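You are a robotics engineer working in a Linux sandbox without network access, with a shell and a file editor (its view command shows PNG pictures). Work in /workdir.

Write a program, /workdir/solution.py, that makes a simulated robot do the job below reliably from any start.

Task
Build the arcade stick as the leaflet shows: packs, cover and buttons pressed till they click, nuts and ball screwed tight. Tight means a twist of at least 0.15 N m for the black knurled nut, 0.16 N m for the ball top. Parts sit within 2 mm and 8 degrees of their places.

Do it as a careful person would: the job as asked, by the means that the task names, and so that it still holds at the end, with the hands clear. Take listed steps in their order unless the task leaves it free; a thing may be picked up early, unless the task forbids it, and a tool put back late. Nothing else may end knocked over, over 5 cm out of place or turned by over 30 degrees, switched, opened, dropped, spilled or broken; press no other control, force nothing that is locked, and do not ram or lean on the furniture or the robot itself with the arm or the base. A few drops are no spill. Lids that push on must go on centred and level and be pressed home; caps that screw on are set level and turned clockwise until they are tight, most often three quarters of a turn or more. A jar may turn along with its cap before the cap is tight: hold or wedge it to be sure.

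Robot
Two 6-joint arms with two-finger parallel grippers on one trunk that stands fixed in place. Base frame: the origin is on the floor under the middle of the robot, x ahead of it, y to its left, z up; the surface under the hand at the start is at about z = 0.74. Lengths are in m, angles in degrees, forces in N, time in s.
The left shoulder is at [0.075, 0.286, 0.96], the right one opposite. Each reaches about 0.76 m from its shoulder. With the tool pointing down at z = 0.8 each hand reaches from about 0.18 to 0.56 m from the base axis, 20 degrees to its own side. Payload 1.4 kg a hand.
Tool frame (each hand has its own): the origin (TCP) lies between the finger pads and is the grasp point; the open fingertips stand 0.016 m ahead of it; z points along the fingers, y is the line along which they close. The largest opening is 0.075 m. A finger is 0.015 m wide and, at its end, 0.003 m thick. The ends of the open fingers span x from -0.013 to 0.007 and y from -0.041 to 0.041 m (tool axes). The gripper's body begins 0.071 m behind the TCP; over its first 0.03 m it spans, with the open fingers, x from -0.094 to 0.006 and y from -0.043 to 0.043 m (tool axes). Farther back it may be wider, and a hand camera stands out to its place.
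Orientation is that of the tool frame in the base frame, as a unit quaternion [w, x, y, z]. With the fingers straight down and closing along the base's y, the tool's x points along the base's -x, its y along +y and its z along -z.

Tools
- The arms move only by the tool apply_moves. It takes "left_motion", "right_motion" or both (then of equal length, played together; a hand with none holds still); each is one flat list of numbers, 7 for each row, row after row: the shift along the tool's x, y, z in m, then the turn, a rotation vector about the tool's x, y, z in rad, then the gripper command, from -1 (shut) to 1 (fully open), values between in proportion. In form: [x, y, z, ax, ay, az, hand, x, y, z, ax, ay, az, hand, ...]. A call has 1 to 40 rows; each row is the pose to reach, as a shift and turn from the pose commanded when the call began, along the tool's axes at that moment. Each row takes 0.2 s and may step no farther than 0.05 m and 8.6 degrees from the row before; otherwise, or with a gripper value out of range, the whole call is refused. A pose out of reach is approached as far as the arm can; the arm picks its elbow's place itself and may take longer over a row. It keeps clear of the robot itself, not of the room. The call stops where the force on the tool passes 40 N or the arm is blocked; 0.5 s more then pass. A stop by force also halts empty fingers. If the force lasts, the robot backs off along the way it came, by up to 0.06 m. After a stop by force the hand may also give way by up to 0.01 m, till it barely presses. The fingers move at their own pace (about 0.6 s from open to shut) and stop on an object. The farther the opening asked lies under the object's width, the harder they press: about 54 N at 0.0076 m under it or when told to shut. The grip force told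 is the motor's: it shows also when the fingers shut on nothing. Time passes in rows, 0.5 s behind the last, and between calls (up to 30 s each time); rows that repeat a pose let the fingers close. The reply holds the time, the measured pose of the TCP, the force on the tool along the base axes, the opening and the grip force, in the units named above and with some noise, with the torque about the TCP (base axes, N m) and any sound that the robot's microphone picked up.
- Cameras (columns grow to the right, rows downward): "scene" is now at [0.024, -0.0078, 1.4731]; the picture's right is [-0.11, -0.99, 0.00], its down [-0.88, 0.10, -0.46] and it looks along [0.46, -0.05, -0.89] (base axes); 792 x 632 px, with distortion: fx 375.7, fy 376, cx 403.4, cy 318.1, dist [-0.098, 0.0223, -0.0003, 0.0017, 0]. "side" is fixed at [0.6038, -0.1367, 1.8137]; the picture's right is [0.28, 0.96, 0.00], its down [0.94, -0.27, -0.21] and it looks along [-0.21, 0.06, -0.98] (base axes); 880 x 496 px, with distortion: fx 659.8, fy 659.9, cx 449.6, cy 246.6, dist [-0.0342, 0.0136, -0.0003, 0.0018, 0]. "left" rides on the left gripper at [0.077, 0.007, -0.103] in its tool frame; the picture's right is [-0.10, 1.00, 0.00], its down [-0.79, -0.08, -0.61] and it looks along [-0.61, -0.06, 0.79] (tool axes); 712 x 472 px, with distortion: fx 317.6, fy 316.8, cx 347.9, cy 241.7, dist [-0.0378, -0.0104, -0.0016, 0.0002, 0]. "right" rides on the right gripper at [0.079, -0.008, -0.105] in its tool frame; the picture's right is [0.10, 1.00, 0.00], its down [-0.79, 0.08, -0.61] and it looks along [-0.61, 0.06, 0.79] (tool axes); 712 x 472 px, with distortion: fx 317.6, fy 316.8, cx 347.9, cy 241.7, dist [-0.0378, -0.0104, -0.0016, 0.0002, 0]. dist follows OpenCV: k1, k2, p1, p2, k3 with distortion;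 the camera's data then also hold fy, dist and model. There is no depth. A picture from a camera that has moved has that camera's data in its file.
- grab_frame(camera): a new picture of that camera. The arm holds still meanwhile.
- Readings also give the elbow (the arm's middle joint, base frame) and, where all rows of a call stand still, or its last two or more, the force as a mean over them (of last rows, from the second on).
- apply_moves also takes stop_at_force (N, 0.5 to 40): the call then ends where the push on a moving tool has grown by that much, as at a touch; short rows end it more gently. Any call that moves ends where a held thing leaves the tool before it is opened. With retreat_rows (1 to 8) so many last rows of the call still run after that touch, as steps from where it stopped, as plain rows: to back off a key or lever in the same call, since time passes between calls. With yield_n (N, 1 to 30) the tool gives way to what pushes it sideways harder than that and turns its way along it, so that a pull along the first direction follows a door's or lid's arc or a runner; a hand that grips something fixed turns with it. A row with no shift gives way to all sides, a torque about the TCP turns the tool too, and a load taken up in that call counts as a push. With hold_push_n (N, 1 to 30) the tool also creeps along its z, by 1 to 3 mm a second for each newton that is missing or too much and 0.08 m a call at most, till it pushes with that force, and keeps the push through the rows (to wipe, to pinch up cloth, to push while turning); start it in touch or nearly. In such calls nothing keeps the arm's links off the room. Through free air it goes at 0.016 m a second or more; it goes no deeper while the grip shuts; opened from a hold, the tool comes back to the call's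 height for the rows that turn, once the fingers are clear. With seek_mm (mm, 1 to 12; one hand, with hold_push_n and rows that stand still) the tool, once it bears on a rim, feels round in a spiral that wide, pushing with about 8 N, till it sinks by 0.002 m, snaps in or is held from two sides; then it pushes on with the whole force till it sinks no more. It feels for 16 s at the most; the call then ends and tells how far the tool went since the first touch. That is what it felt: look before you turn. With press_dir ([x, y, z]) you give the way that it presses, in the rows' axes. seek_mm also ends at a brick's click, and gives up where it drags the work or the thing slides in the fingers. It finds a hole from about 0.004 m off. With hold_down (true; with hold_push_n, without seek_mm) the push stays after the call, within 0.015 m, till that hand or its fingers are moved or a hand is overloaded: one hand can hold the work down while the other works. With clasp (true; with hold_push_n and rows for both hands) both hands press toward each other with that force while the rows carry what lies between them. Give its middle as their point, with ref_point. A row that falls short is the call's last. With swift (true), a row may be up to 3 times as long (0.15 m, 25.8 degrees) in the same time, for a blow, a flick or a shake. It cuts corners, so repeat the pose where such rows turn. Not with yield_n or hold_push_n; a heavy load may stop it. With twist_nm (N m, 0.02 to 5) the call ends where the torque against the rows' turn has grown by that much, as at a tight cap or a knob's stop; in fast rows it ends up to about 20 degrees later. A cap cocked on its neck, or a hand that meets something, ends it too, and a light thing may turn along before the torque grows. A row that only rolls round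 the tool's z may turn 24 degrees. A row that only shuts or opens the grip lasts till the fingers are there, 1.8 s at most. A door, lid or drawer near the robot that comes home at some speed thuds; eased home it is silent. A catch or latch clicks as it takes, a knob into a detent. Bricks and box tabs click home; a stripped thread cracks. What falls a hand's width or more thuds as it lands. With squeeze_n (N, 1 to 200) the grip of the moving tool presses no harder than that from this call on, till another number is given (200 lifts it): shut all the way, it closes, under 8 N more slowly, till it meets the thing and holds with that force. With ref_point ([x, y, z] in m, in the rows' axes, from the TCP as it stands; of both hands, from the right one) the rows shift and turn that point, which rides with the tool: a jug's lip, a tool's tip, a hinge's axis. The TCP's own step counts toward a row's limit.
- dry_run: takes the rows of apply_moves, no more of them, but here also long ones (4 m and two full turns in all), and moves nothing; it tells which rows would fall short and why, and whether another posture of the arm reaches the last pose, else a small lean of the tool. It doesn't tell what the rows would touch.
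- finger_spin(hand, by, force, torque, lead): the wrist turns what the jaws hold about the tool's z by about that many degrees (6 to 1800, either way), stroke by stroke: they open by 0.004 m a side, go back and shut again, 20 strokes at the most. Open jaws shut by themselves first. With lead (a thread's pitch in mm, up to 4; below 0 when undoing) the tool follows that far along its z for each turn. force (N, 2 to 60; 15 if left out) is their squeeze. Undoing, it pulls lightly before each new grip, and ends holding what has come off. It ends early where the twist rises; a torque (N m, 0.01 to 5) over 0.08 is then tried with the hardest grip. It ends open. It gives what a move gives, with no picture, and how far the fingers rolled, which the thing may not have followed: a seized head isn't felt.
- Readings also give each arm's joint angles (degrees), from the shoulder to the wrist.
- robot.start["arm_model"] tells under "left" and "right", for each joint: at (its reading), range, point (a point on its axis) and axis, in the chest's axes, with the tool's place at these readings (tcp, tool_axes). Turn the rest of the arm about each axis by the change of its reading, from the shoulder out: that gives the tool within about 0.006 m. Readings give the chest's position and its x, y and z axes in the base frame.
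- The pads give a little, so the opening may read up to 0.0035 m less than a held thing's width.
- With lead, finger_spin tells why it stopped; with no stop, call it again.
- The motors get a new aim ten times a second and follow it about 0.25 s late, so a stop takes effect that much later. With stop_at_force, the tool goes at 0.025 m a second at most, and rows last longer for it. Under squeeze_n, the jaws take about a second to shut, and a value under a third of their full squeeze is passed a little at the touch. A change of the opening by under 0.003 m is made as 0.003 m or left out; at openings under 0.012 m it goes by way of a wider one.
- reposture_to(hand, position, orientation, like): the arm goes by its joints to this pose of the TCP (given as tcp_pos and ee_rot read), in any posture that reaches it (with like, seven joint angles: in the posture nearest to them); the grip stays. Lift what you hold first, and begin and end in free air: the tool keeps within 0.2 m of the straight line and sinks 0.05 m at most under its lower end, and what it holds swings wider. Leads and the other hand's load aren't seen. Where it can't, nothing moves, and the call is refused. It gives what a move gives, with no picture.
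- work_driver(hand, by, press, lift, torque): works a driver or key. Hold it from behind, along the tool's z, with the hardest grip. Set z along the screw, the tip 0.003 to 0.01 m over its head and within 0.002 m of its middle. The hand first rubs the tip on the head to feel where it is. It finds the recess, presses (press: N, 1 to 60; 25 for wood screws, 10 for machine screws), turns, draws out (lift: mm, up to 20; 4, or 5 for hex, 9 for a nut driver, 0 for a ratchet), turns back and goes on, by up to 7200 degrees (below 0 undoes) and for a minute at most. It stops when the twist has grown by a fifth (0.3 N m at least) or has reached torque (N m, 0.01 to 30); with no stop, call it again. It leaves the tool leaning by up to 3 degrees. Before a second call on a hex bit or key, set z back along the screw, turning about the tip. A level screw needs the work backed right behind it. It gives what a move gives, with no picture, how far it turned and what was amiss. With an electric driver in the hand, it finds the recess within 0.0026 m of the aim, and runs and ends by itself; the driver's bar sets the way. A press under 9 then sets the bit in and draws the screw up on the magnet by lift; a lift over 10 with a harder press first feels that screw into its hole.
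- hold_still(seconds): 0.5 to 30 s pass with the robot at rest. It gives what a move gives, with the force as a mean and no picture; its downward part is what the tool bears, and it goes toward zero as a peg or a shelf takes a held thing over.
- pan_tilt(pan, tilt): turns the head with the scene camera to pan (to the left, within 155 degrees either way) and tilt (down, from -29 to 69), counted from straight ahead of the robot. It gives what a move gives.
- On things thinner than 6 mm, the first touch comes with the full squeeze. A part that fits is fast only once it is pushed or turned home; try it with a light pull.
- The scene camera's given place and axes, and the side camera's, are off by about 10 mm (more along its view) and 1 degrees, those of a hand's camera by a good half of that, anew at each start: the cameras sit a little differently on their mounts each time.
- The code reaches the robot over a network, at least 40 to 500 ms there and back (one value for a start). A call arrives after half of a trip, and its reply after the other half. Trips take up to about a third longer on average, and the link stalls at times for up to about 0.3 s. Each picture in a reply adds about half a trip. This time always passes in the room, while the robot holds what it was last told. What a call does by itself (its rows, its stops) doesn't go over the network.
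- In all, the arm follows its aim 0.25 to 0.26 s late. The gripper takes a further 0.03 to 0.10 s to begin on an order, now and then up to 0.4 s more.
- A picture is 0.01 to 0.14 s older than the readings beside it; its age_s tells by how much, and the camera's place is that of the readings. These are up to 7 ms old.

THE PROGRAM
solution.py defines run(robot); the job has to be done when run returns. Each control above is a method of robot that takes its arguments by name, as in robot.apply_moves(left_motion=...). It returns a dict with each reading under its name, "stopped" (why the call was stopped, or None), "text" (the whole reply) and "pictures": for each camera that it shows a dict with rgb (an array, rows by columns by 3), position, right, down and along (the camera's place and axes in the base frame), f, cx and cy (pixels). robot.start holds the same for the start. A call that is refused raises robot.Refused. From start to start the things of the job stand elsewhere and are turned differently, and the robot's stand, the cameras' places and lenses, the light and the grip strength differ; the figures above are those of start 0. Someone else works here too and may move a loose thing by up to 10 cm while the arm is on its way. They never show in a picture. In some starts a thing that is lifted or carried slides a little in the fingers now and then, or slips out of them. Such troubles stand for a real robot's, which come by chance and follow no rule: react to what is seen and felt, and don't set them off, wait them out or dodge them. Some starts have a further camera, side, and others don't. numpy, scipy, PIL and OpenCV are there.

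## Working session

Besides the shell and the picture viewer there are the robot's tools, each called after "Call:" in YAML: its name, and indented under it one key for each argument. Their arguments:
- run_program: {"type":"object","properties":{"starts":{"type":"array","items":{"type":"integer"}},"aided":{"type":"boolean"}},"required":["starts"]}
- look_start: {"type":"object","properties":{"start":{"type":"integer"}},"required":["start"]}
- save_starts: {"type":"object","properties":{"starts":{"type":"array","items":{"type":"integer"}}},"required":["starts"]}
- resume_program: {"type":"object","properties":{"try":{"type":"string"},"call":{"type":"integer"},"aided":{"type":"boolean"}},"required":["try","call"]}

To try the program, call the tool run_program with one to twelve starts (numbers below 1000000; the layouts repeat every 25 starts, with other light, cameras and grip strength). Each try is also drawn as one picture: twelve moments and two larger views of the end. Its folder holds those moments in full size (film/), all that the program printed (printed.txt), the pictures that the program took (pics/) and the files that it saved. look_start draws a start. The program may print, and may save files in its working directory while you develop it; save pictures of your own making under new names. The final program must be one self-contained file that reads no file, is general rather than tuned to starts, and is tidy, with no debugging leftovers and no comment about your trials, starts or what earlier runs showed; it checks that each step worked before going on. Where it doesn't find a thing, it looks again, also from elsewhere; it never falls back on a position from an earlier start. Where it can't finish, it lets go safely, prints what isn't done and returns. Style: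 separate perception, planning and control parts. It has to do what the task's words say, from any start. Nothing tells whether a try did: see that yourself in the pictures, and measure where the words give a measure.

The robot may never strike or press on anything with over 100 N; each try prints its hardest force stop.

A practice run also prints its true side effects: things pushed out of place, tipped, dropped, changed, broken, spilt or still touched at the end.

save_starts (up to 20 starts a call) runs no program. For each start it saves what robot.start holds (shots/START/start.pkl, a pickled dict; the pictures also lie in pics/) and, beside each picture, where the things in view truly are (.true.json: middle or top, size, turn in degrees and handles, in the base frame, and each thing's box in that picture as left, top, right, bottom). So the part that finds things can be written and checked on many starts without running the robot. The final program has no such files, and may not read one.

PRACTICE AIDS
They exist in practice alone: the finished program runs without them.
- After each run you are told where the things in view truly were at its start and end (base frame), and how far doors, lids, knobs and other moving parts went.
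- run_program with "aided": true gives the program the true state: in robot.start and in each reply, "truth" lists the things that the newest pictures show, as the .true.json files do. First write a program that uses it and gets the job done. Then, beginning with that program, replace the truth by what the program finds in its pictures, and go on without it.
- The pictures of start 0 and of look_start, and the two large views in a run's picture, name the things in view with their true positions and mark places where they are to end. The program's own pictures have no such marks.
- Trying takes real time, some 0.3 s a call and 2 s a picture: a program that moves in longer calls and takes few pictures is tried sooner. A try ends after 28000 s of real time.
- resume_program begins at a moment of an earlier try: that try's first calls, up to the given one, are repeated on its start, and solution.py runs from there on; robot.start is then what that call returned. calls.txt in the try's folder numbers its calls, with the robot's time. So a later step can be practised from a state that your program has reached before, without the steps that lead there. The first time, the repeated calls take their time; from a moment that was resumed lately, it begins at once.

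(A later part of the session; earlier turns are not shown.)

```bash
cd /workdir && wc -l src/* dev/* 2>/dev/null | tail -70 && cat src/a_geometry.py src/b_arm.py
```

```text
    120 src/g_world.py
    313 src/h_parts.py
    346 src/i_planning.py
    307 src/j_control.py
    170 src/k_scout.py
    193 src/l_job.py
     28 dev/arm0.py
      7 dev/balls.pkl
     31 dev/base0.py
     15 dev/brief.py
      8 dev/build.py
   3198 dev/cal.pkl
     23 dev/cam0.py
     91 dev/caseba.py
     45 dev/core0.py
     47 dev/devhead.py
    668 dev/dry.pkl
     15 dev/e1.py
     29 dev/e2.py
     36 dev/e3.py
     43 dev/e4.py
     37 dev/e5.py
     37 dev/e6.py
     98 dev/e7.py
     15 dev/e8.py
     15 dev/e9.py
      2 dev/f.sh
     40 dev/fake.py
     75 dev/fingba.py
     30 dev/id0.pkl
     18 dev/id1.pkl
     32 dev/kin0.py
     53 dev/kinfit.py
     52 dev/lib.py
      5 dev/logonly.py
     19 dev/mont.py
      1 dev/p2.sh
     14 dev/t_aim.py
      4 dev/t_all.py
      5 dev/t_ball.py
     16 dev/t_ball0.py
     30 dev/t_cal.py
     11 dev/t_case.py
     17 dev/t_col.py
     42 dev/t_dims.py
     19 dev/t_dry.py
     15 dev/t_dry2.py
     20 dev/t_dry3.py
     17 dev/t_dry4.py
     18 dev/t_find.py
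     12 dev/t_fits.py
     28 dev/t_fric.py
     17 dev/t_held.py
     10 dev/t_hyp.py
     15 dev/t_id.py
     16 dev/t_id2.py
     13 dev/t_over.py
     45 dev/t_plan.py
     14 dev/t_reach.py
      8 dev/t_scenes.py
      9 dev/t_show.py
     18 dev/t_slide.py
     13 dev/t_spots.py
     11 dev/t_targets.py
     12 dev/t_v.py
     13 dev/t_why.py
     12 dev/t_why2.py
      6 dev/t_zoom.py
    169 dev/truth.pkl
   7826 total
"""Builds the arcade stick that the leaflet shows.

The file has five parts: geometry and models, perception, planning, control, and the job itself.
Lengths are in metres and angles in degrees. A pose is a 4 x 4 matrix; most helpers take stacks of them.
"""
import itertools
from collections import Counter
from dataclasses import dataclass, field

import cv2
import numpy as np
from scipy.optimize import linear_sum_assignment
from scipy.spatial.transform import Rotation

cv2.setNumThreads(1)

# ======================================================================================================================
# Geometry
# ======================================================================================================================

MM = 1e-3
DEG = np.pi / 180
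X, Y, Z = np.eye(3)


def norm(v):
    return np.linalg.norm(v, axis=-1)


def unit(v):
    v = np.asarray(v, float)
    return v / np.maximum(norm(v), 1e-12)[..., None]


def dot(a, b):
    return (a * b).sum(-1)


def angle_between(a, b):
    return np.arccos(np.clip(dot(unit(a), unit(b)), -1, 1)) / DEG


def pose(rotation=np.eye(3), place=(0, 0, 0)):
    rotation, place = np.asarray(rotation, float), np.asarray(place, float)
    result = np.zeros(np.broadcast_shapes(rotation.shape[:-2], place.shape[:-1]) + (4, 4))
    result[..., :3, :3], result[..., :3, 3], result[..., 3, 3] = rotation, place, 1
    return result


def shift(x=0.0, y=0.0, z=0.0):
    return pose(place=np.stack(np.broadcast_arrays(x, y, z), -1))


def rotation_of(vector):
    vector = np.array(vector, float)
    return Rotation.from_rotvec(vector.reshape(-1, 3)).as_matrix().reshape(vector.shape[:-1] + (3, 3))


def turn(axis, degrees):
    return pose(rotation_of(np.asarray(degrees, float)[..., None] * DEG * axis))


def twist(step):
    """The pose of a shift and a rotation vector."""
    step = np.asarray(step, float)
    return pose(rotation_of(step[..., 3:]), step[..., :3])


def untwist(frame):
    vector = Rotation.from_matrix(frame[..., :3, :3].reshape(-1, 3, 3)).as_rotvec()
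    return np.concatenate([place_of(frame), vector.reshape(frame.shape[:-2] + (3,))], -1)


def place_of(frame):
    return frame[..., :3, 3]


def axis_of(frame, index=2):
    return frame[..., :3, index]


def inverse(frame):
    rotation = np.swapaxes(frame[..., :3, :3], -1, -2)
    return pose(rotation, -(rotation @ frame[..., :3, 3:])[..., 0])


def swing(frame, vectors):
    return np.asarray(vectors, float) @ np.swapaxes(frame[..., :3, :3], -1, -2)


def carry(frame, points):
    return swing(frame, points) + (place_of(frame) if frame.ndim == 2 else place_of(frame)[..., None, :])


def moved(frame, offset):
    return pose(place=offset) @ frame


def about(point, rotation):
    return pose(place=point) @ rotation @ pose(place=-np.asarray(point))


def swing_onto(start, end):
    """The shortest turn that takes one direction to another."""
    normal = np.cross(start, end)
    normal = np.where(norm(normal)[..., None] < 1e-9, np.cross(start, [0.48, 0.6, 0.64]), normal)
    return turn(unit(normal), angle_between(start, end))


def between(first, second, shares):
    step = untwist(inverse(first) @ second)
    return first @ twist(np.multiply.outer(shares, step))


def gap(first, second):
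    """Distance and angle between two poses."""
    step = untwist(inverse(first) @ second)
    return norm(step[..., :3]), norm(step[..., 3:]) / DEG


def grid(*ranges):
    return np.stack(np.meshgrid(*ranges, indexing="ij"), -1).reshape(-1, len(ranges))


def products(first, second):
    return (first.reshape(-1, 1, 4, 4) @ second.reshape(1, -1, 4, 4)).reshape(-1, 4, 4)


def circle(count):
    angles = np.arange(count) * 2 * np.pi / count
    return np.stack([np.cos(angles), np.sin(angles)], -1)


def spread_directions(count):
    """Directions that cover a sphere evenly, from straight down to straight up."""
    heights, angles = np.linspace(-1, 1, count), np.arange(count) * np.pi * (3 - np.sqrt(5))
    return np.c_[np.sqrt(1 - heights ** 2)[:, None] * np.c_[np.cos(angles), np.sin(angles)], heights]


# ======================================================================================================================
# Model of the arms
# ======================================================================================================================

SIDES = {"left": 1.0, "right": -1.0}
JOINT_LIMITS = np.array([[-148, 173], [-88, 118], [2, 175], [-88, 88], [2, 178], [-118, 118]], float)
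UPPER_ARM, FOREARM, FOREARM_BEND, WRIST, HAND, FINGER_BEND = 0.264, 0.245, 0.06, 0.074, 0.1663, 0.044
SHOULDER_ARM = 0.02
FULL_OPENING = 0.075
POINTING_DOWN = turn(Y, 180)
LINK_MASSES = np.array([1.2, 1.0, 0.45, 0.35, 0.7])


def shoulder_of(hand):
    return np.array([0.06, 0.3 * SIDES[hand], 0.96])


def tool_pose(place, yaw, pitch=0.0):
    """The fingers point down, leaning away from the hand's camera by `pitch`."""
    return pose(place=place) @ turn(Z, yaw) @ turn(Y, -np.asarray(pitch, float)) @ POINTING_DOWN


def chain(hand, joints):
    """The tool's pose, and a point on each joint's axis and its direction."""
    side, q = SIDES[hand], np.moveaxis(np.asarray(joints, float), -1, 0)
    links = [(shoulder_of(hand), -side * Z, q[0]), (SHOULDER_ARM * X, Y, q[1]), (UPPER_ARM * Z, Y, q[2] - 90),
             (FOREARM * X + FOREARM_BEND * Z, Y, q[3]), (WRIST * X, side * Z, q[4] - 90), (HAND / 2 * X, -side * X, q[5])]
    frame, points, axes = np.eye(4), [], []
    for offset, axis, angle in links:
        frame = frame @ pose(place=offset) @ turn(axis, angle)
        points.append(place_of(frame))
        axes.append(frame[..., :3, :3] @ axis)
    tool = frame @ shift(HAND / 2) @ turn(Y, 90) @ shift(FINGER_BEND)
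    return tool, np.stack(points, -2), np.stack(axes, -2)


def solve_joints(hand, tool):
    """The joint angles that give a pose of the tool; NaN where it is too far away."""
    side, along, across = SIDES[hand], axis_of(tool), axis_of(tool, 0)
    wrist = place_of(tool) - HAND * along - FINGER_BEND * across - shoulder_of(hand)
    heading = np.arctan2(wrist[..., 1], wrist[..., 0])
    outward = np.stack([np.cos(heading), np.sin(heading), 0 * heading], -1)
    sideways = np.cross(Z, outward)
    yaw = np.arcsin(np.clip(dot(along, sideways), -1, 1))
    pitch = np.arctan2(-along[..., 2], dot(along, outward))
    pitch = np.where(pitch < -np.pi / 2, pitch + 2 * np.pi, pitch)
    out, up = dot(wrist, outward) - SHOULDER_ARM - WRIST * np.cos(pitch), wrist[..., 2] + WRIST * np.sin(pitch)
    forearm = np.hypot(FOREARM, FOREARM_BEND)
    cosine = (out ** 2 + up ** 2 - UPPER_ARM ** 2 - forearm ** 2) / (2 * UPPER_ARM * forearm)
    bend = np.arccos(np.where(abs(cosine) <= 1, cosine, np.nan))
    shoulder = np.arctan2(out, up) - np.arctan2(forearm * np.sin(bend), UPPER_ARM + forearm * np.cos(bend))
    elbow = bend + np.arctan2(FOREARM_BEND, FOREARM)
    unrolled = -np.sin(pitch)[..., None] * outward - np.cos(pitch)[..., None] * Z
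    roll = np.arctan2(dot(np.cross(unrolled, across), along), dot(unrolled, across))
    return np.stack([-side * heading, shoulder, elbow, pitch - shoulder - elbow + np.pi / 2,
                     np.pi / 2 + side * yaw, -side * roll], -1) / DEG


def jacobian(hand, joints):
    """Shift and turn of the tool (rows) for a radian of each joint (columns)."""
    tool, points, axes = chain(hand, joints)
    return np.swapaxes(np.concatenate([np.cross(axes, place_of(tool)[..., None, :] - points), axes], -1), -1, -2)


def gravity_torques(hand, joints):
    tool, points, axes = chain(hand, joints)
    gripper = place_of(tool @ shift(-0.03, 0, -0.095))
    centres = np.stack([points[..., 1:3, :].mean(-2), points[..., 2:4, :].mean(-2), points[..., 4, :],
                        points[..., 5, :], gripper], -2)
    moments = np.cross(centres[..., None, :, :] - points[..., None, :], -9.81 * LINK_MASSES[:, None] * Z)
    borne = np.arange(1, 6) >= np.arange(6)[:, None]
    return (dot(moments, axes[..., None, :]) * borne).sum(-1)
```

```bash
cd /workdir && cat src/c_shapes.py src/d_things.py
```

```text
# ======================================================================================================================
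# Shapes
# ======================================================================================================================

BRIGHT = np.ones(3) / 3
SMOOTH, CREASE, MARK = range(3)
EDGE = np.dtype([("point", float, 3), ("tangent", float, 3), ("outward", float, 3), ("faces", float, (2, 3)),
                 ("tint", float, 3), ("sort", int), ("piece", int)])


def edge_samples(starts, ends, spacing, **fields):
    """Points along straight edges, each with the fields of its edge."""
    starts, ends = np.reshape(starts, (-1, 3)), np.reshape(ends, (-1, 3))
    counts = np.maximum(1, np.round(norm(ends - starts) / spacing)).astype(int)
    edges = np.zeros(len(starts), EDGE)
    edges["point"], edges["tangent"], edges["piece"] = starts, ends - starts, -1
    for name, value in fields.items():
        edges[name] = value
    edges = np.repeat(edges, counts)
    edges["point"] += edges["tangent"] * np.concatenate([(np.arange(n) + 0.5) / n for n in counts])[:, None]
    edges["tangent"] = unit(edges["tangent"])
    return edges


def rectangle(half_x, half_y):
    return np.array([[1, 1], [-1, 1], [-1, -1], [1, -1]]) * [half_x, half_y]


def level(outline, z):
    return np.c_[outline, np.full(len(outline), z)] * MM


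def mark(outline, z, tint, facing=1, spacing=3):
    """The border of a hole or label (mm) on a level face. `tint` weighs the colours that are stronger inside it."""
    starts = level(outline, z)
    ends = np.roll(starts, -1, 0)
    return edge_samples(starts, ends, spacing * MM, outward=unit(np.cross(ends - starts, Z)), faces=facing * Z,
                        tint=tint, sort=MARK)


class Piece:
    """A convex solid, given as level outlines from the bottom up."""

    def __init__(self, rings, is_round):
        self.rings, self.is_round = np.array(rings), is_round
        self.corners = self.rings.reshape(-1, 3)
        self.following = np.roll(self.rings, -1, 1)
        self.walls = unit(np.cross((self.following - self.rings)[:-1], np.diff(self.rings, axis=0)))
        self.normals = np.vstack([self.walls.reshape(-1, 3), Z, -Z])
        self.offsets = (self.corners @ self.normals.T).max(0)
        self.middle = (self.corners.max(0) + self.corners.min(0)) / 2
        self.half = np.ptp(self.corners, axis=0) / 2

    def edges(self, spacing):
        cap = np.broadcast_to(Z, self.walls[:1].shape)
        tiers = np.concatenate([-cap, self.walls, cap])
        starts = np.concatenate([self.rings, self.rings[:-1]])
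        ends = np.concatenate([self.following, self.rings[1:]])
        faces = np.concatenate([np.stack([tiers[:-1], tiers[1:]], -2),
                                np.stack([np.roll(self.walls, 1, 1), self.walls], -2)]).reshape(-1, 2, 3)
        sort = np.where(angle_between(faces[:, 0], faces[:, 1]) > 50, CREASE, SMOOTH)
        return edge_samples(starts, ends, spacing, faces=faces, outward=unit(faces.sum(1)), sort=sort)

    def crossing(self, eyes, points):
        """Whether each line of sight meets the solid, and at what share of the way to its point."""
        rate = (points - eyes) @ self.normals.T
        share = (self.offsets - 0.1 * MM - eyes @ self.normals.T) / np.where(abs(rate) < 1e-9, 1e-9, rate)
        enters, leaves = np.where(rate < 0, share, -np.inf).max(-1), np.where(rate > 0, share, np.inf).min(-1)
        return enters < leaves, enters

    def distance(self, points):
        """From the box or cylinder round the solid; below zero inside it."""
        points = abs(points - self.middle)
        if self.is_round:
            beyond = np.stack([np.hypot(points[..., 0], points[..., 1]), points[..., 2]], -1) - self.half[1:]
        else:
            beyond = points - self.half
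        return norm(np.maximum(beyond, 0)) + np.minimum(beyond.max(-1), 0)


class Globe(Piece):
    def distance(self, points):
        return norm(points) - norm(self.corners).max()


def lathe(*profile, sort=Piece):
    """A turned piece, from pairs of radius and height in mm."""
    return sort([level(circle(32) * radius, z) for radius, z in profile], True)


def ball(radius, foot):
    angles = np.linspace(np.arccos(-foot / radius), 174 * DEG, 14)
    return lathe(*zip(radius * np.sin(angles), -radius * np.cos(angles)), sort=Globe)


def rod(radius, bottom, top):
    return lathe((radius, bottom), (radius, top))


def block(length, width, bottom, top, at=(0, 0)):
    return Piece([level(rectangle(length / 2, width / 2) + at, z) for z in (bottom, top)], False)


class Shape:
    """Convex pieces and marks, with the edges that a camera can see of them."""

    def __init__(self, pieces, marks=(), tint=(0, 0, 0), spacing=3):
        self.pieces, self.tint = list(pieces), np.array(tint, float)
        edges = [piece.edges(spacing * MM) for piece in self.pieces]
        for index, own in enumerate(edges):
            own["piece"] = index
        self.edges = np.concatenate(edges + list(marks))
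        self.corners = np.vstack([piece.corners for piece in self.pieces] or [self.edges["point"]])
        self.radius = norm(self.corners).max()

    def seen_from(self, eye):
        """The edges in view. Those of the outline take the shape's tint."""
        facing = dot(self.edges["faces"], (eye - self.edges["point"])[:, None]) > 0
        facing |= ~self.edges["faces"].any(-1)
        outline = facing[:, 0] != facing[:, 1]
        chosen = outline | (facing[:, 0] & (self.edges["sort"] != SMOOTH))
        edges, outline = self.edges[chosen], outline[chosen]
        hidden = np.zeros(len(edges), bool)
        for index, piece in enumerate(self.pieces if len(self.pieces) > 1 else ()):
            meets, share = piece.crossing(eye, edges["point"])
            meets &= edges["piece"] != index
            hidden |= meets & (share < 0.999)
            outline &= ~meets
        edges["tint"][outline] = self.tint
        edges["sort"][outline] = MARK
        return edges[~hidden]

    def distance(self, points):
        return np.min([piece.distance(points) for piece in self.pieces], 0)

    def depth(self, frame):
        """How far the shape reaches below its origin when it is turned like `frame`."""
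        return -(frame[..., 2, :3] @ self.corners.T).min(-1)


# ======================================================================================================================
# The hand and the things of the job (dimensions in mm)
# ======================================================================================================================

TABLE_TOP, MAT_TOP, WASHER_STAND_TOP, CASE_TOP = 0.740, 0.748, 0.7567, 0.798
FINGERTIP = 16 * MM
FINGER_RIDGE = np.array([[4.95, 2.79, 16.2], [5.09, 7.62, -11.25], [5.6, 22.1, -47.35]]) * MM
FINGER_BACK = np.array([[4.93, 0.06, 15.95], [-5.99, 0.1, 16.0], [-18.61, 0.08, 1.85], [-41.5, 1.57, -24.0]]) * MM


def finger_outline(opening):
    """The edges of the dark fingers that stand out against the room in the hand's own camera."""
    edges = []
    for side, (line, outward) in itertools.product((1, -1), ((FINGER_RIDGE, Y), (FINGER_BACK, -Y))):
        line = (line + opening / 2 * Y) * [1, side, 1]
        edges.append(edge_samples(line[:-1], line[1:], 2.5 * MM, outward=side * outward, tint=-BRIGHT, sort=MARK))
    return Shape([], edges)


def hand_hulls(opening):
    """Convex pieces that cover the fingers and the gripper's body in the hand's own camera."""
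    sections = [[(x, y, z) for x in (front, back) for y in (-0.3, thick)] for front, back, thick, z in
                ((5.3, -6.5, 3.1, 16.5), (5.5, -30, 7.9, -11), (9, -75, 30, -64))]
    fingers = [(np.vstack(sections[i:i + 2]) * MM + opening / 2 * Y) * [1, side, 1] for i in (0, 1) for side in (1, -1)]
    return fingers + [block(110, 130, -85, -58, at=(-43, 0)).corners]


def finger_spheres():
    """Spheres (x, y, z, radius) that fill the finger whose pad lies in the plane y = 0."""
    spheres = []
    for z in (14.6, 11, 6, 0, -7, -15, -25, -37, -50, -62):
        radius = np.interp(z, (-53, -11, 16), (24.7, 7.6, 2.8)) / 2
        front, back = 6 - radius, np.interp(z, (-62, -41, 2, 16), (-82, -57, -19, -6.5)) + radius
        spheres += [(x, radius, z, radius) for x in np.linspace(back, front, int((front - back) / (radius + 2.5)) + 2)]
    return np.array(spheres) * MM


FINGER_SPHERES = finger_spheres()
BODY_SPHERES = np.array([(x, y, -88, 21) for x in (-79, -56, -33, -10) for y in (-33, -11, 11, 33)]
                        + [(-44, 0, -125, 44), (-44, 0, -175, 47), (-44, 0, -235, 52), (15, 0, -120, 17),
                           (45, 0, -115, 17), (78, 0, -104, 28)]) * MM


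def hand_spheres(opening):
    finger = FINGER_SPHERES + [0, opening / 2, 0, 0]
    return np.vstack([finger, finger * [1, -1, 1, 1], BODY_SPHERES])


LARGE_HOLES = [(-4, -8), (10, -45), (10, -82), (4, -119), (-42, -8), (-28, -45), (-28, -82), (-34, -119)]
SMALL_HOLES = [(62, -45), (62, -82), (62, -119)]
BATTERY_BAY, ENCODER_BAY, COVER_PLACE, LEVER_HOLE = (62, 103), (62, 48), (62, 76.5), (-28, 92)
STUDS = [(14, 92), (-70, 92)]

CASE_HOLES = ([circle(24) * 15 + at for at in LARGE_HOLES] + [circle(24) * 12 + at for at in SMALL_HOLES]
              + [rectangle(21.6, 21.6) + LEVER_HOLE, rectangle(14.5, 24.5) + BATTERY_BAY, rectangle(14.5, 21.5) + ENCODER_BAY])
CASE_STRIPE, CASE_RIM = rectangle(2.1, 72) + (-75.8, -57.5), rectangle(95, 150)
CASE_FACE = Shape([], [*[mark(hole, 0, -BRIGHT, spacing=5) for hole in CASE_HOLES],
                       mark(CASE_STRIPE, 0, -Y, spacing=8), mark(CASE_RIM, 0, BRIGHT, spacing=8)])
CASE_BODY = Shape([block(190, 300, -50, 0)])
CASE_STUDS = Shape([block(5, 5, 0, 12, at) for at in STUDS])
CASE_RAILS = [rectangle(20, 3) + (62, y) for y in (20, 133)]

# The bench round the case, in the case's frame: the mat's and the table's outlines and what stands on them.
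CASE_AREA, MAT_AREA, TABLE_AREA = np.array([[[-95, -150], [95, 150]], [[-176, -370], [124, 370]],
                                            [[-201, -555], [330, 485]]]) * MM
MAT = Shape([block(300, 740, -58, -50, (-26, 0))], tint=-BRIGHT, spacing=10)
TABLE = Shape([block(546, 1300, -100, -58, (72, -165))], spacing=100)
PEGS = Shape([block(6, 6, -50, -41, (-64, y)) for y in (195, 315)])
STAND_FOOT, STAND_PIN, STAND_POSE = Shape([rod(10, -50, -41.5)]), Shape([rod(5.5, -41.5, -37.5)]), shift(-0.064, 0.255)
CARD = Shape([block(12, 86, -50, -4, (120, 325))])
LEAFLET, LEAFLET_POSE = Shape([block(60, 424, -10, 302, (25, 0))], spacing=100), shift(0.135, 0, -0.05) @ turn(Y, 33)
CHEST = Shape([block(320, 860, 800, 856), block(120, 120, 856, 1500)], spacing=100)
SHOULDER, PARKED_ARM = Shape([rod(58, -100, 70)], spacing=100), Shape([rod(75, -80, 300)], spacing=100)
WHOLE_HAND = Shape([block(205, 125, -320, -60, (4, 0)), block(85, 95, -60, 16, (-32, 0))], spacing=100)


ANY_LEAN = np.arange(0, 360, 7.5)
CORNER_FIRST = np.add.outer([0, 90, 180, 270], np.arange(22.5, 68, 3.75)).ravel()


def pinch(bite, leans):
    """Poses of the tool whose fingertips pass the origin by `bite` mm, turned from pointing up by `leans`."""
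    return turn(Y, leans) @ shift(0.3 * bite * MM, 0, bite * MM - FINGERTIP)


def pinches(height, bite, width, closings=np.eye(4), cost=0.0, leans=ANY_LEAN):
    """Grasps that shut on a point of a part's axis."""
    frames = shift(z=height * MM) @ products(closings, pinch(bite, leans))
    return [(frame, width * MM, cost) for frame in frames]


class Kind:
    """A sort of part: its shape, how it may be grasped, the spins that leave it as it was, and how it can rest."""

    def __init__(self, name, colour, shape, grasps, spins, rests, label=None, flips=np.eye(4)):
        self.name, self.colour, self.label, self.shape, self.rests = name, colour, label, shape, rests
        self.period, self.is_round = 360 / spins, spins > 2
        self.spins = products(flips, turn(Z, np.arange(spins) * self.period))
        frames, widths, costs = map(np.array, zip(*grasps))
        free = np.ones(len(frames), bool)
        for width in np.unique(widths):
            spheres, chosen = hand_spheres(width + 2 * MM), widths == width
            free[chosen] = (shape.distance(carry(frames[chosen], spheres[:, :3])) - spheres[:, 3]).min(1) > 0
        self.grasps, self.widths, self.costs = frames[free], widths[free], costs[free]

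    def turn_between(self, first, second):
        return gap(first @ self.spins, second)[1].min()


UPRIGHT, ON_END, ON_SIDE, UPSIDE_DOWN = np.eye(4), turn(Y, 90), turn(X, 90), turn(X, 180)
BOTH_WAYS, CROSSWISE, FLATWISE = turn(Z, [0, 180]), turn(Z, [90, 270]), turn(X, [90, 270])
TINTS = {name: np.array(tint) / 2 for name, tint in dict(
    red=(1, -0.6, -0.4), orange=(0.8, 0, -0.8), yellow=(0.45, 0.45, -0.9), green=(-0.7, 1, -0.3),
    blue=(-0.8, 0, 0.8), purple=(0.25, -0.9, 0.65), white=2 * BRIGHT).items()}


def button(colour, hole):
    pieces = [lathe((hole - 1.5, -14.5), (hole - 0.35, -12.6), (hole - 0.35, 6.5)), rod(hole + 1.45, 6.5, 9.6),
              lathe((hole - 2.7, 9.6), (hole - 2.7, 12.6), (0.7 * hole - 2, 13.9), (2, 14.5))]
    grasps = pinches(8, 4, 2 * hole + 3) + pinches(8, 7, 2 * hole + 3, cost=-0.3)
    return Kind(f"{colour} button", colour, Shape(pieces, tint=TINTS[colour]), grasps, 24, [UPRIGHT, turn(Y, 85), UPSIDE_DOWN])


def pack(name, length, colour, stripe):
    shape = Shape([block(length - 0.3, 27.5, -9, 8.8)], [mark(rectangle(4, 11) + (length / 2 - 6.2, 0), 8.8, TINTS[stripe])],
                  TINTS[colour])
    grasps = (pinches(5, 3, 28, BOTH_WAYS) + pinches(5, 3, length, CROSSWISE, 0.5) + pinches(0, 4, 28, BOTH_WAYS, 0.5)
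              + pinches(0, 4, length, CROSSWISE, 1) + pinches(0, 4, 18, FLATWISE, 1)
              + pinches(7.5, 1.5, length, CROSSWISE, 1, CORNER_FIRST))
    return Kind(name, colour, shape, grasps, 1, [UPRIGHT, ON_SIDE, inverse(ON_SIDE), UPSIDE_DOWN], stripe)


def bore(radius, z, facing=1):
    return mark(circle(16) * radius, z, -BRIGHT, facing)


BALL_RADIUS = 17.5
BATTERY = pack("battery pack", 48, "blue", "red")
ENCODER = pack("encoder", 42, "purple", "white")
COVER = Kind("bay cover", "black", Shape([block(120.6, 41.8, -7, 6.9)], spacing=4),
             [grasp for x in (0, -22, 22, -44, 44) for grasp in pinches(2, 4, 42, shift(x * MM), (x / 40) ** 2)], 2, [UPRIGHT])
LEVER = Kind("lever unit", "grey",
             Shape([block(40, 40, -34.5, -8), block(104, 54, -8, -6), rod(4.55, -6, 25.3), rod(2.6, 25.3, 34.3)],
                   [mark(circle(12) * 3 + (x, 0), -6, -BRIGHT) for x in (-42, 42)], spacing=4),
             pinches(15, 9, 9, turn(Z, np.arange(0, 180, 15))), 2, [UPRIGHT])
NUT = Kind("knurled nut", "black",
           Shape([rod(6, -7, -3), lathe((10.2, -3), (10.9, -2), (10.9, 6), (10.2, 7))], [bore(2.5, 7), bore(2.5, -7, -1)]),
           pinches(2, 5, 22) + pinches(2, 3, 22, cost=0.5) + pinches(3, 1.5, 22, cost=1.5, leans=CORNER_FIRST),
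           24, [UPRIGHT, ON_END, turn(Y, 42), UPSIDE_DOWN])
SLEEVE = Kind("shaft sleeve", "white", Shape([rod(6.85, -14.5, 14.5)], [bore(4.8, 14.5), bore(4.8, -14.5, -1)], BRIGHT),
              pinches(5, 7, 14) + pinches(0, 4, 14, cost=0.5) + pinches(0, 1.5, 14, cost=1, leans=CORNER_FIRST),
              24, [UPRIGHT, ON_END], flips=turn(X, [0, 180]))
WASHER = Kind("dust washer", "black", Shape([rod(19, -1, 1)], [mark(circle(16) * 7.5, 1, 0 * BRIGHT)]),
              pinches(0, 3.5, 38) + pinches(0, -0.3, 38, cost=3), 24, [UPRIGHT])
BALL = Kind("ball top", "red", Shape([ball(BALL_RADIUS, -17.1)], tint=TINTS["red"]),
            pinches(0, 8, 35) + pinches(0, 8, 35, turn(X, [-40, -20, 20, 40]), 0.7), 24, [UPRIGHT, ON_END])
BUTTONS = {colour: button(colour, 15) for colour in ("red", "yellow", "green", "blue")}
BUTTONS.update({colour: button(colour, 12) for colour in ("white", "orange")})
SEARCH_ORDER = [(BALL, BUTTONS["red"]), (BATTERY, BUTTONS["blue"]), (ENCODER,), (BUTTONS["green"],), (BUTTONS["yellow"],),
                (BUTTONS["orange"],), (COVER,), (BUTTONS["white"],), (LEVER,), (NUT, WASHER), (SLEEVE,)]
LOOKALIKES = [(BALL, BUTTONS["red"]), (BATTERY, BUTTONS["blue"]), (NUT, WASHER), (SLEEVE, BUTTONS["white"])]


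@dataclass
class Snap:
    """A part that is pushed home till it clicks: while it is held, or afterwards with the fingertips."""
    force: float
    while_held: bool = False


@dataclass
class Thread:
    """A part that is screwed on by about `length` degrees.

    The fingers take it at `height` on its axis with `bite` (mm). Under `squeeze` they slip a good way above the twist
    that makes it tight, and far below one that would strip it.
    """
    length: float
    tight: float
    height: float
    bite: float
    width: float
    squeeze: float
    while_held: bool = True


class Step:
    """One part's place on the case, and heights above that place in mm: coming down, the part meets its counterpart at
    `entry`; the hand aims as low as `lowest`, and lets go at `let_go`. It may arrive tipped up by one of `tilts`."""

    def __init__(self, kind, at, z, entry, lowest, let_go, fastening=None, yaw=0, tilts=(0,)):
        self.kind, self.fastening, self.tilts = kind, fastening, tilts
        self.seat = shift(at[0] * MM, at[1] * MM, z * MM) @ turn(Z, yaw)
        self.entry, self.lowest, self.let_go = entry * MM, lowest * MM, let_go * MM

    def stages(self):
        """The heights through which the part is lowered, with a check at each."""
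        top = self.entry + 4 * MM
        return np.linspace(top, self.lowest, int((top - self.lowest) / (11.5 * MM)) + 2)

    def arrivals(self):
        """The poses in which the part may be let go, tipped about its near lower edge."""
        hinge = carry(self.seat, self.kind.shape.corners).min(0)
        return shift(z=self.let_go) @ about(hinge, turn(Y, np.negative(self.tilts))) @ self.seat


LEAFLET_STEPS = [
    Step(BATTERY, BATTERY_BAY, 1, 8, 2, 0, Snap(12, while_held=True), yaw=90),
    Step(ENCODER, ENCODER_BAY, 1, 8, 2, 0, Snap(12, while_held=True), yaw=90),
    Step(COVER, COVER_PLACE, 7, 10, -2, 1, Snap(26), yaw=90, tilts=(0, 5, 10, 15)),
    Step(LEVER, LEVER_HOLE, 8, 27, -3, 0),
    *[Step(NUT, at, 10, 9, 2, 5, Thread(2200, 0.15, 2, 4, 22, 200)) for at in STUDS],
    Step(SLEEVE, LEVER_HOLE, 17, 40, 10, 10),
    Step(WASHER, LEVER_HOLE, 4, 29, 7, 7),
    Step(BALL, LEVER_HOLE, 51, 9, 2, 6, Thread(2200, 0.16, 2, 9, 35, 15)),
    *[Step(BUTTONS[colour], at, -6.5, 21, 10, 10, Snap(14)) for colour, at in zip(
        "white orange white red yellow green blue green blue red yellow".split(), SMALL_HOLES + LARGE_HOLES)]]
```

```bash
cd /workdir && cat src/e_pictures.py src/f_calibration.py
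```

```text
# ======================================================================================================================
# Perception: pictures and edge fitting
# ======================================================================================================================

LINEAR_LIGHT = ((np.arange(256) / 255.0) ** 2.2).astype(np.float32)
DARK_NOISE = 0.004
CLEAR_EDGE = 0.035


def sample(image, pixels, mode=cv2.INTER_LINEAR, border=cv2.BORDER_REPLICATE):
    pixels = np.asarray(pixels, np.float32)
    flat = pixels.reshape(-1, pixels.shape[-2], 2) if pixels.ndim > 2 else pixels[None]
    if not flat.size:
        return np.zeros(pixels.shape[:-1] + image.shape[2:], image.dtype)
    return cv2.remap(image, flat, None, mode, borderMode=border).reshape(pixels.shape[:-1] + image.shape[2:])


class Picture:
    """One picture, the pose of its camera, and which of its pixels show the scene unhindered."""

    def __init__(self, data):
        self.rgb = np.ascontiguousarray(data["rgb"], np.uint8)
        axes = np.array([data["right"], data["down"], data["along"]]).T
        self.told = pose(Rotation.from_matrix(axes).as_matrix(), data["position"])
        self.camera = self.told
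        self.focal = np.array([data["f"], data.get("fy", data["f"])])
        self.centre = np.array([data["cx"], data["cy"]])
        self.lens = np.array(data.get("dist", np.zeros(5)), float)
        self.light = cv2.GaussianBlur(LINEAR_LIGHT[self.rgb], (0, 0), 0.7)
        self.free = np.zeros(self.rgb.shape[:2], np.uint8)
        self.free[4:-4, 4:-4] = 1

    @property
    def eye(self):
        return place_of(self.camera)

    def project(self, points):
        local = (points - self.eye) @ self.camera[:3, :3]
        flat = np.clip(local[..., :2] / np.maximum(local[..., 2:], 1e-3), -20, 20)
        x, y = np.clip(flat[..., 0], -1.6, 1.6), np.clip(flat[..., 1], -1.6, 1.6)
        square = np.minimum(x * x + y * y, 2.6)
        k1, k2, p1, p2 = self.lens[:4]
        skew = np.stack([2 * p1 * x * y + p2 * (square + 2 * x * x), p1 * (square + 2 * y * y) + 2 * p2 * x * y], -1)
        return (flat * (1 + k1 * square + k2 * square ** 2)[..., None] + skew) * self.focal + self.centre

    def rays(self, pixels):
        matrix = np.array([[self.focal[0], 0, self.centre[0]], [0, self.focal[1], self.centre[1]], [0, 0, 1]])
        flat = cv2.undistortPointsIter(np.array(pixels, float).reshape(-1, 1, 2), matrix, self.lens, None, None,
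                                       (cv2.TERM_CRITERIA_COUNT, 20, 0))[:, 0]
        return unit(swing(self.camera, np.c_[flat, np.ones(len(flat))]))

    def on_level(self, pixels, z):
        rays = self.rays(pixels)
        return self.eye + rays * ((z - self.eye[2]) / np.minimum(rays[:, 2], -0.02))[:, None]

    def pixel_size(self, point):
        return norm(point - self.eye) / self.focal[0]

    def is_free(self, pixels, free=None):
        return sample(self.free if free is None else free, pixels, cv2.INTER_NEAREST, cv2.BORDER_CONSTANT) > 0

    def without(self, hulls, margin=2):
        """The free pixels, less those that the given convex pieces cover."""
        free = self.free.copy()
        for hull in hulls:
            hull = hull[(hull - self.eye) @ axis_of(self.camera) > 0.005]
            if len(hull) > 2:
                outline = cv2.convexHull(np.round(self.project(hull)).astype(np.int32))
                cv2.fillConvexPoly(free, outline, 0)
                cv2.polylines(free, [outline], True, 0, 2 * margin)
        return free

    def edge_lines(self, shape, frame):
        """The shape's edges in view, their points, their pixels and the outward direction across each."""
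        edges = shape.seen_from(carry(inverse(frame), self.eye))
        local = edges["point"] + 0.1 * MM * np.stack([0 * edges["point"], edges["tangent"], edges["outward"]])
        points = carry(frame, local)
        pixels, along, outward = self.project(points)
        across = unit(along - pixels)[:, ::-1] * [1, -1]
        across *= np.where(dot(outward - pixels, across) < 0, -1, 1)[:, None]
        return edges, points[0], pixels, across

    def edge_strength(self, edges, pixels, across, steps):
        """The change of colour at each half-pixel step across each edge, and its contrast of the expected sort."""
        steps = np.r_[steps[0] - [1, 0.5], steps, steps[-1] + [0.5, 1]]
        line, along = pixels[:, None] + steps[:, None] * across[:, None], across[:, None, ::-1] * [1, -1]
        profile = (sample(self.light, line - along) + sample(self.light, line) + sample(self.light, line + along)) / 3
        inside, outside = profile[:, :-4], profile[:, 4:]
        return norm(inside - outside), contrast_of(inside, outside, edges["tint"][:, None])

    def find_edges(self, edges, pixels, across, reach):
        """How far from each predicted pixel the edge lies, and how clear it is, from 0 to 1."""
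        steps = np.arange(-reach - 0.5, reach + 0.51, 0.5)
        strength, contrast = self.edge_strength(edges, pixels, across, steps)
        before, middle, after = strength[:, :-2], strength[:, 1:-1], strength[:, 2:]
        contrast = np.where((middle >= before) & (middle > after), np.maximum(contrast[:, 1:-1], 0), 0)
        best = (np.sqrt(contrast) * np.exp(-(steps[1:-1] / reach) ** 2)).argmax(1)
        rows = np.arange(len(best))
        before, middle, after, contrast = (values[rows, best] for values in (before, middle, after, contrast))
        offsets = steps[best + 1] + np.clip(0.25 * (before - after) / np.minimum(before - 2 * middle + after, -1e-9), -0.5, 0.5)
        return offsets, clearness(contrast)


def contrast_of(inside, outside, tints):
    """The contrast in the sense of each tint; without a tint, in either sense of brightness."""
    fall = np.log((inside + DARK_NOISE) / (outside + DARK_NOISE))
    return np.where(tints.any(-1), dot(fall, tints), abs(fall.mean(-1)))


def clearness(contrast):
    contrast = np.maximum(contrast - CLEAR_EDGE, 0)
    return contrast / (contrast + 2 * CLEAR_EDGE)


@dataclass
class Fit:
    frame: np.ndarray
    information: np.ndarray
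    support: float
    count: int
    evidence: float = 0.0


def offset_of(frame, reference):
    """The shift and the turn, both in the outer axes, that take `reference` to `frame`."""
    return np.concatenate([place_of(frame) - place_of(reference), untwist(frame @ inverse(reference))[..., 3:]], -1)


def nudged(frame, step):
    return pose(rotation_of(step[3:]) @ frame[:3, :3], place_of(frame) + step[:3])


def belief(shifts, turns, axes=np.eye(4)):
    """An information matrix from spreads in mm and degrees along the axes of a frame."""
    spreads = np.r_[np.broadcast_to(shifts, 3) * MM, np.broadcast_to(turns, 3) * DEG]
    both = np.kron(np.eye(2), axes[:3, :3])
    return both @ np.diag(spreads ** -2.0) @ both.T


def fit_pose(shape, views, frame, prior, expected=None, reaches=(5, 3, 2, 2)):
    """Pulls a shape onto the edges in `views`, pairs of a picture and its free pixels, against a prior."""
    expected = frame if expected is None else expected
    for reach in reaches:
        slopes, misses, clears, outer = [], [], [], []
        for picture, free in views:
            edges, points, pixels, across = picture.edge_lines(shape, frame)
            shown = picture.is_free(pixels, free)
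            if shown.sum() < 4:
                continue
            edges, points, pixels, across = edges[shown], points[shown], pixels[shown], across[shown]
            offsets, clear = picture.find_edges(edges, pixels, across, reach)
            slope = dot(picture.project(points + 1e-5 * np.eye(3)[:, None]) - pixels, across).T / 1e-5
            slopes.append(np.c_[slope, np.cross(points - place_of(frame), slope)])
            misses.append(offsets)
            clears.append(clear)
            outer.append((edges["sort"] == MARK) & ((edges["piece"] >= 0) | (not shape.pieces)))
        if not slopes:
            return Fit(frame, np.zeros((6, 6)), 0.0, 0)
        slopes, misses, clears, outer = map(np.concatenate, (slopes, misses, clears, outer))
        worth = np.where(outer, 1, 0.6)
        step, strayed = np.zeros(6), offset_of(frame, expected)
        for tolerance in (reach, reach / 2, reach / 4, reach / 4):
            trust = worth * clears / (1 + ((misses - slopes @ step) / tolerance) ** 2) ** 2 / max(1.0, reach / 3) ** 2
            information = slopes.T @ (slopes * trust[:, None])
            step = np.linalg.solve(information + prior, slopes.T @ (trust * misses) - prior @ strayed)
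        frame = nudged(frame, step)
    agreement = clears * np.exp(-0.5 * ((misses - slopes @ step) / 0.7) ** 2)
    evidence = 0.4 + (agreement - np.where(outer, 0.4, 0.2)).sum() / (outer.sum() + 5)
    return Fit(frame, information, worth @ agreement / worth.sum(), len(misses), evidence)


def best_shift(shape, picture, free, frame, reach, stride=2.0):
    """Slides the shape's edges over the picture; gives the best score and the pose that goes with it."""
    edges, _, pixels, across = picture.edge_lines(shape, frame)
    every = max(1, len(edges) // 70)
    edges, pixels, across = edges[::every], pixels[::every], across[::every]
    steps = np.arange(-(reach // stride), reach // stride + 1) * stride
    shifts = grid(steps, steps)
    places = pixels + shifts[:, None]
    spread = max(1.0, 0.7 * stride) * across
    inside, outside = sample(picture.light, places - spread), sample(picture.light, places + spread)
    contrast = contrast_of(inside, outside, edges["tint"]) * np.where(edges["tint"].any(1), 1, 0.5)
    shown = picture.is_free(places, free)
    scores = (np.clip(contrast, -0.1, 0.6) * shown).sum(1) / np.maximum(shown.sum(1), 0.5 * len(edges) + 1)
    best = scores.argmax()
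    return scores[best], slid(picture, frame, shifts[best])


def slid(picture, frame, pixels):
    """The pose swung round the camera so that it shows that many pixels farther on."""
    origin = picture.project(place_of(frame))
    old, new = picture.rays([origin, origin + pixels])
    return moved(frame, (new - old) * norm(place_of(frame) - picture.eye))


# ======================================================================================================================
# Perception: the case, and the arms' calibration against it
# ======================================================================================================================

LOOSE_BELIEF = belief(30, 10)
POSE_NOISE = np.diag(np.r_[[0.4 * MM] * 3, [0.08 * DEG] * 3] ** 2)


def local_contrast(image, free):
    def smooth(width):
        return cv2.GaussianBlur(image * free, (0, 0), width) / (cv2.GaussianBlur(free, (0, 0), width) + 1e-4)
    return np.clip(smooth(1) - smooth(5), -0.5, 0.5) * free


def search_case(picture, free, guess, reach, yaws, lifts=(0.0,)):
    """Matches the pattern of the case's holes in a view from above that is made from the picture."""
    cell, half = 2 * MM, np.array([58, 85])
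    pattern = np.full(2 * half + 1, 0.4, np.float32)
    for index, outline in enumerate([CASE_RIM] + CASE_HOLES[:-2]):
        cv2.fillConvexPoly(pattern, np.round((outline * MM / cell + half)[:, ::-1] * 16).astype(np.int32),
                           float(index == 0), shift=4)
    pattern = local_contrast(pattern, np.ones_like(pattern))
    extra = int(reach / cell)
    xs, ys = (np.arange(-n - extra, n + extra + 1) * cell for n in half)
    plane = grid(xs, ys, [0.0]).reshape(len(xs), len(ys), 3)
    grey, found = np.log(picture.light.mean(-1) + 0.02) / 2, []
    for yaw, lift in itertools.product(yaws, lifts):
        frame = guess @ turn(Z, yaw) @ shift(z=lift)
        pixels = picture.project(carry(frame, plane))
        view = local_contrast(sample(grey, pixels), picture.is_free(pixels, free).astype(np.float32))
        scores = cv2.matchTemplate(view, pattern, cv2.TM_CCORR)
        row, column = np.unravel_index(scores.argmax(), scores.shape)
        found.append((scores.max(), frame @ shift((row - extra) * cell, (column - extra) * cell)))
    return max(found, key=lambda item: item[0])[1]


def fit_case(picture, free, guess, reaches=(8, 5, 3, 2, 2)):
    fit = fit_pose(CASE_FACE, [(picture, free)], guess, LOOSE_BELIEF, reaches=reaches)
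    return fit if fit.support > 0.55 and fit.count > 70 else None


def camera_from_case(picture, fit, case):
    """The camera's pose that puts the fitted case at its known place, and the covariance of that pose."""
    lever = np.eye(6)
    lever[:3, 3:] = np.cross(np.eye(3), picture.eye - place_of(fit.frame)).T
    covariance = lever @ np.linalg.inv(fit.information + LOOSE_BELIEF) @ lever.T
    return case @ inverse(fit.frame) @ picture.camera, covariance


def fit_fingers(picture, tool, opening):
    """Where the fingers truly are in the hand's camera; `tool` is where they are told to be."""
    shape, free = finger_outline(opening), picture.free
    starts = [moved(tool, depth * axis_of(picture.camera)) for depth in np.arange(-20, 21, 4) * MM]
    _, frame = max((best_shift(shape, picture, free, start, 28, 1.5) for start in starts), key=lambda item: item[0])
    return fit_pose(shape, [(picture, free)], frame, belief(8, 0.6), pose(tool[:3, :3], place_of(frame)), (4, 3, 2, 2, 2))


class Calibration:
    """Where one arm's fingers and camera truly are for a reading of its joints.

    The terms are the joints' zero errors, their give under load and their play, and small poses of the shoulder,
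    the fingers and the camera. They are fitted to all that the hand's camera has seen of the case and the fingers.
    """

    POSE_UNITS = np.array([MM] * 3 + [DEG] * 3)
    EXPECTED = np.r_[np.zeros(6), [0.07, 0.04, 0.08, 0.33, 0.42, 0.3], [-0.14, -0.04, -0.01, -0.03, -0.07, -0.04],
                     -0.8 * DEG * np.eye(6)[4], np.zeros(12)]
    SPREADS = np.r_[[1, 1, 1, 3, 3, 3], [0.02, 0.03, 0.04, 0.12, 0.12, 0.1], [0.02] * 6,
                    [18, 15, 5, 0.4, 0.5, 0.8] * POSE_UNITS, [1, 1, 1, 0.2, 0.2, 0.2] * POSE_UNITS,
                    [5, 5, 8, 0.5, 0.5, 0.5] * POSE_UNITS]

    def __init__(self, hand, told_mount):
        self.hand, self.told_mount = hand, told_mount
        self.terms = self.EXPECTED.copy()
        self.sightings, self.finger_sightings = [], []

    def footing(self, terms):
        return about(shoulder_of(self.hand), twist(terms[..., 18:24]))

    def mount(self, terms=None):
        return self.told_mount @ twist((self.terms if terms is None else terms)[..., 30:36])

    def tool(self, joints, travel=0.0, terms=None):
        """`travel` tells which way each joint last went, from -1 to 1."""
        terms = self.terms if terms is None else terms
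        true = joints + terms[..., :6] + terms[..., 6:12] * gravity_torques(self.hand, joints) + terms[..., 12:18] * travel
        return self.footing(terms) @ chain(self.hand, true)[0] @ twist(terms[..., 24:30])

    def joints(self, tool, exact=True):
        true = solve_joints(self.hand, inverse(self.footing(self.terms)) @ tool @ inverse(twist(self.terms[24:30])))
        joints = true - self.terms[:6]
        return joints - self.terms[6:12] * gravity_torques(self.hand, np.nan_to_num(joints)) if exact else joints

    def add_fingers(self, picture, fit):
        root = np.linalg.cholesky(fit.information + belief(50, 20)).T
        self.finger_sightings.append((picture.camera, fit.frame, root))
        self.refit()

    def add_camera(self, joints, travel, camera, covariance):
        root = np.linalg.cholesky(np.linalg.inv(covariance + POSE_NOISE)).T
        self.sightings = self.sightings[:24] + self.sightings[24:][-30:] + [(joints, travel, camera, root)]
        self.refit()

    def misfits(self, terms):
        """Groups of whitened misfits, for each row of `terms`."""
        groups = [offset_of(camera @ inverse(self.mount(terms)), fingers) @ root.T
                  for camera, fingers, root in self.finger_sightings]
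        groups = np.stack(groups, 1) if groups else np.zeros((len(terms), 0, 6))
        if self.sightings:
            joints, travel, cameras, roots = map(np.array, zip(*self.sightings))
            predicted = self.tool(joints, travel, terms[:, None]) @ self.mount(terms[:, None])
            groups = np.concatenate([groups, (roots @ offset_of(predicted, cameras)[..., None])[..., 0]], 1)
        return groups

    def refit(self):
        probes = np.vstack([np.zeros(36), np.eye(36)]) * 1e-3 * self.SPREADS
        for rounds in range(8):
            groups = self.misfits(self.terms + probes)
            weights = np.ones(groups.shape[1]) if rounds == 0 else 1 / np.sqrt(1 + dot(groups[0], groups[0]) / 30)
            groups = (groups * weights[:, None]).reshape(len(probes), -1)
            slopes = (groups[1:] - groups[0]) / 1e-3
            step = -np.linalg.solve(slopes @ slopes.T + np.eye(36),
                                    slopes @ groups[0] + (self.terms - self.EXPECTED) / self.SPREADS)
            self.terms = self.terms + step * self.SPREADS
            if rounds and abs(step).max() < 0.02:
                break
```

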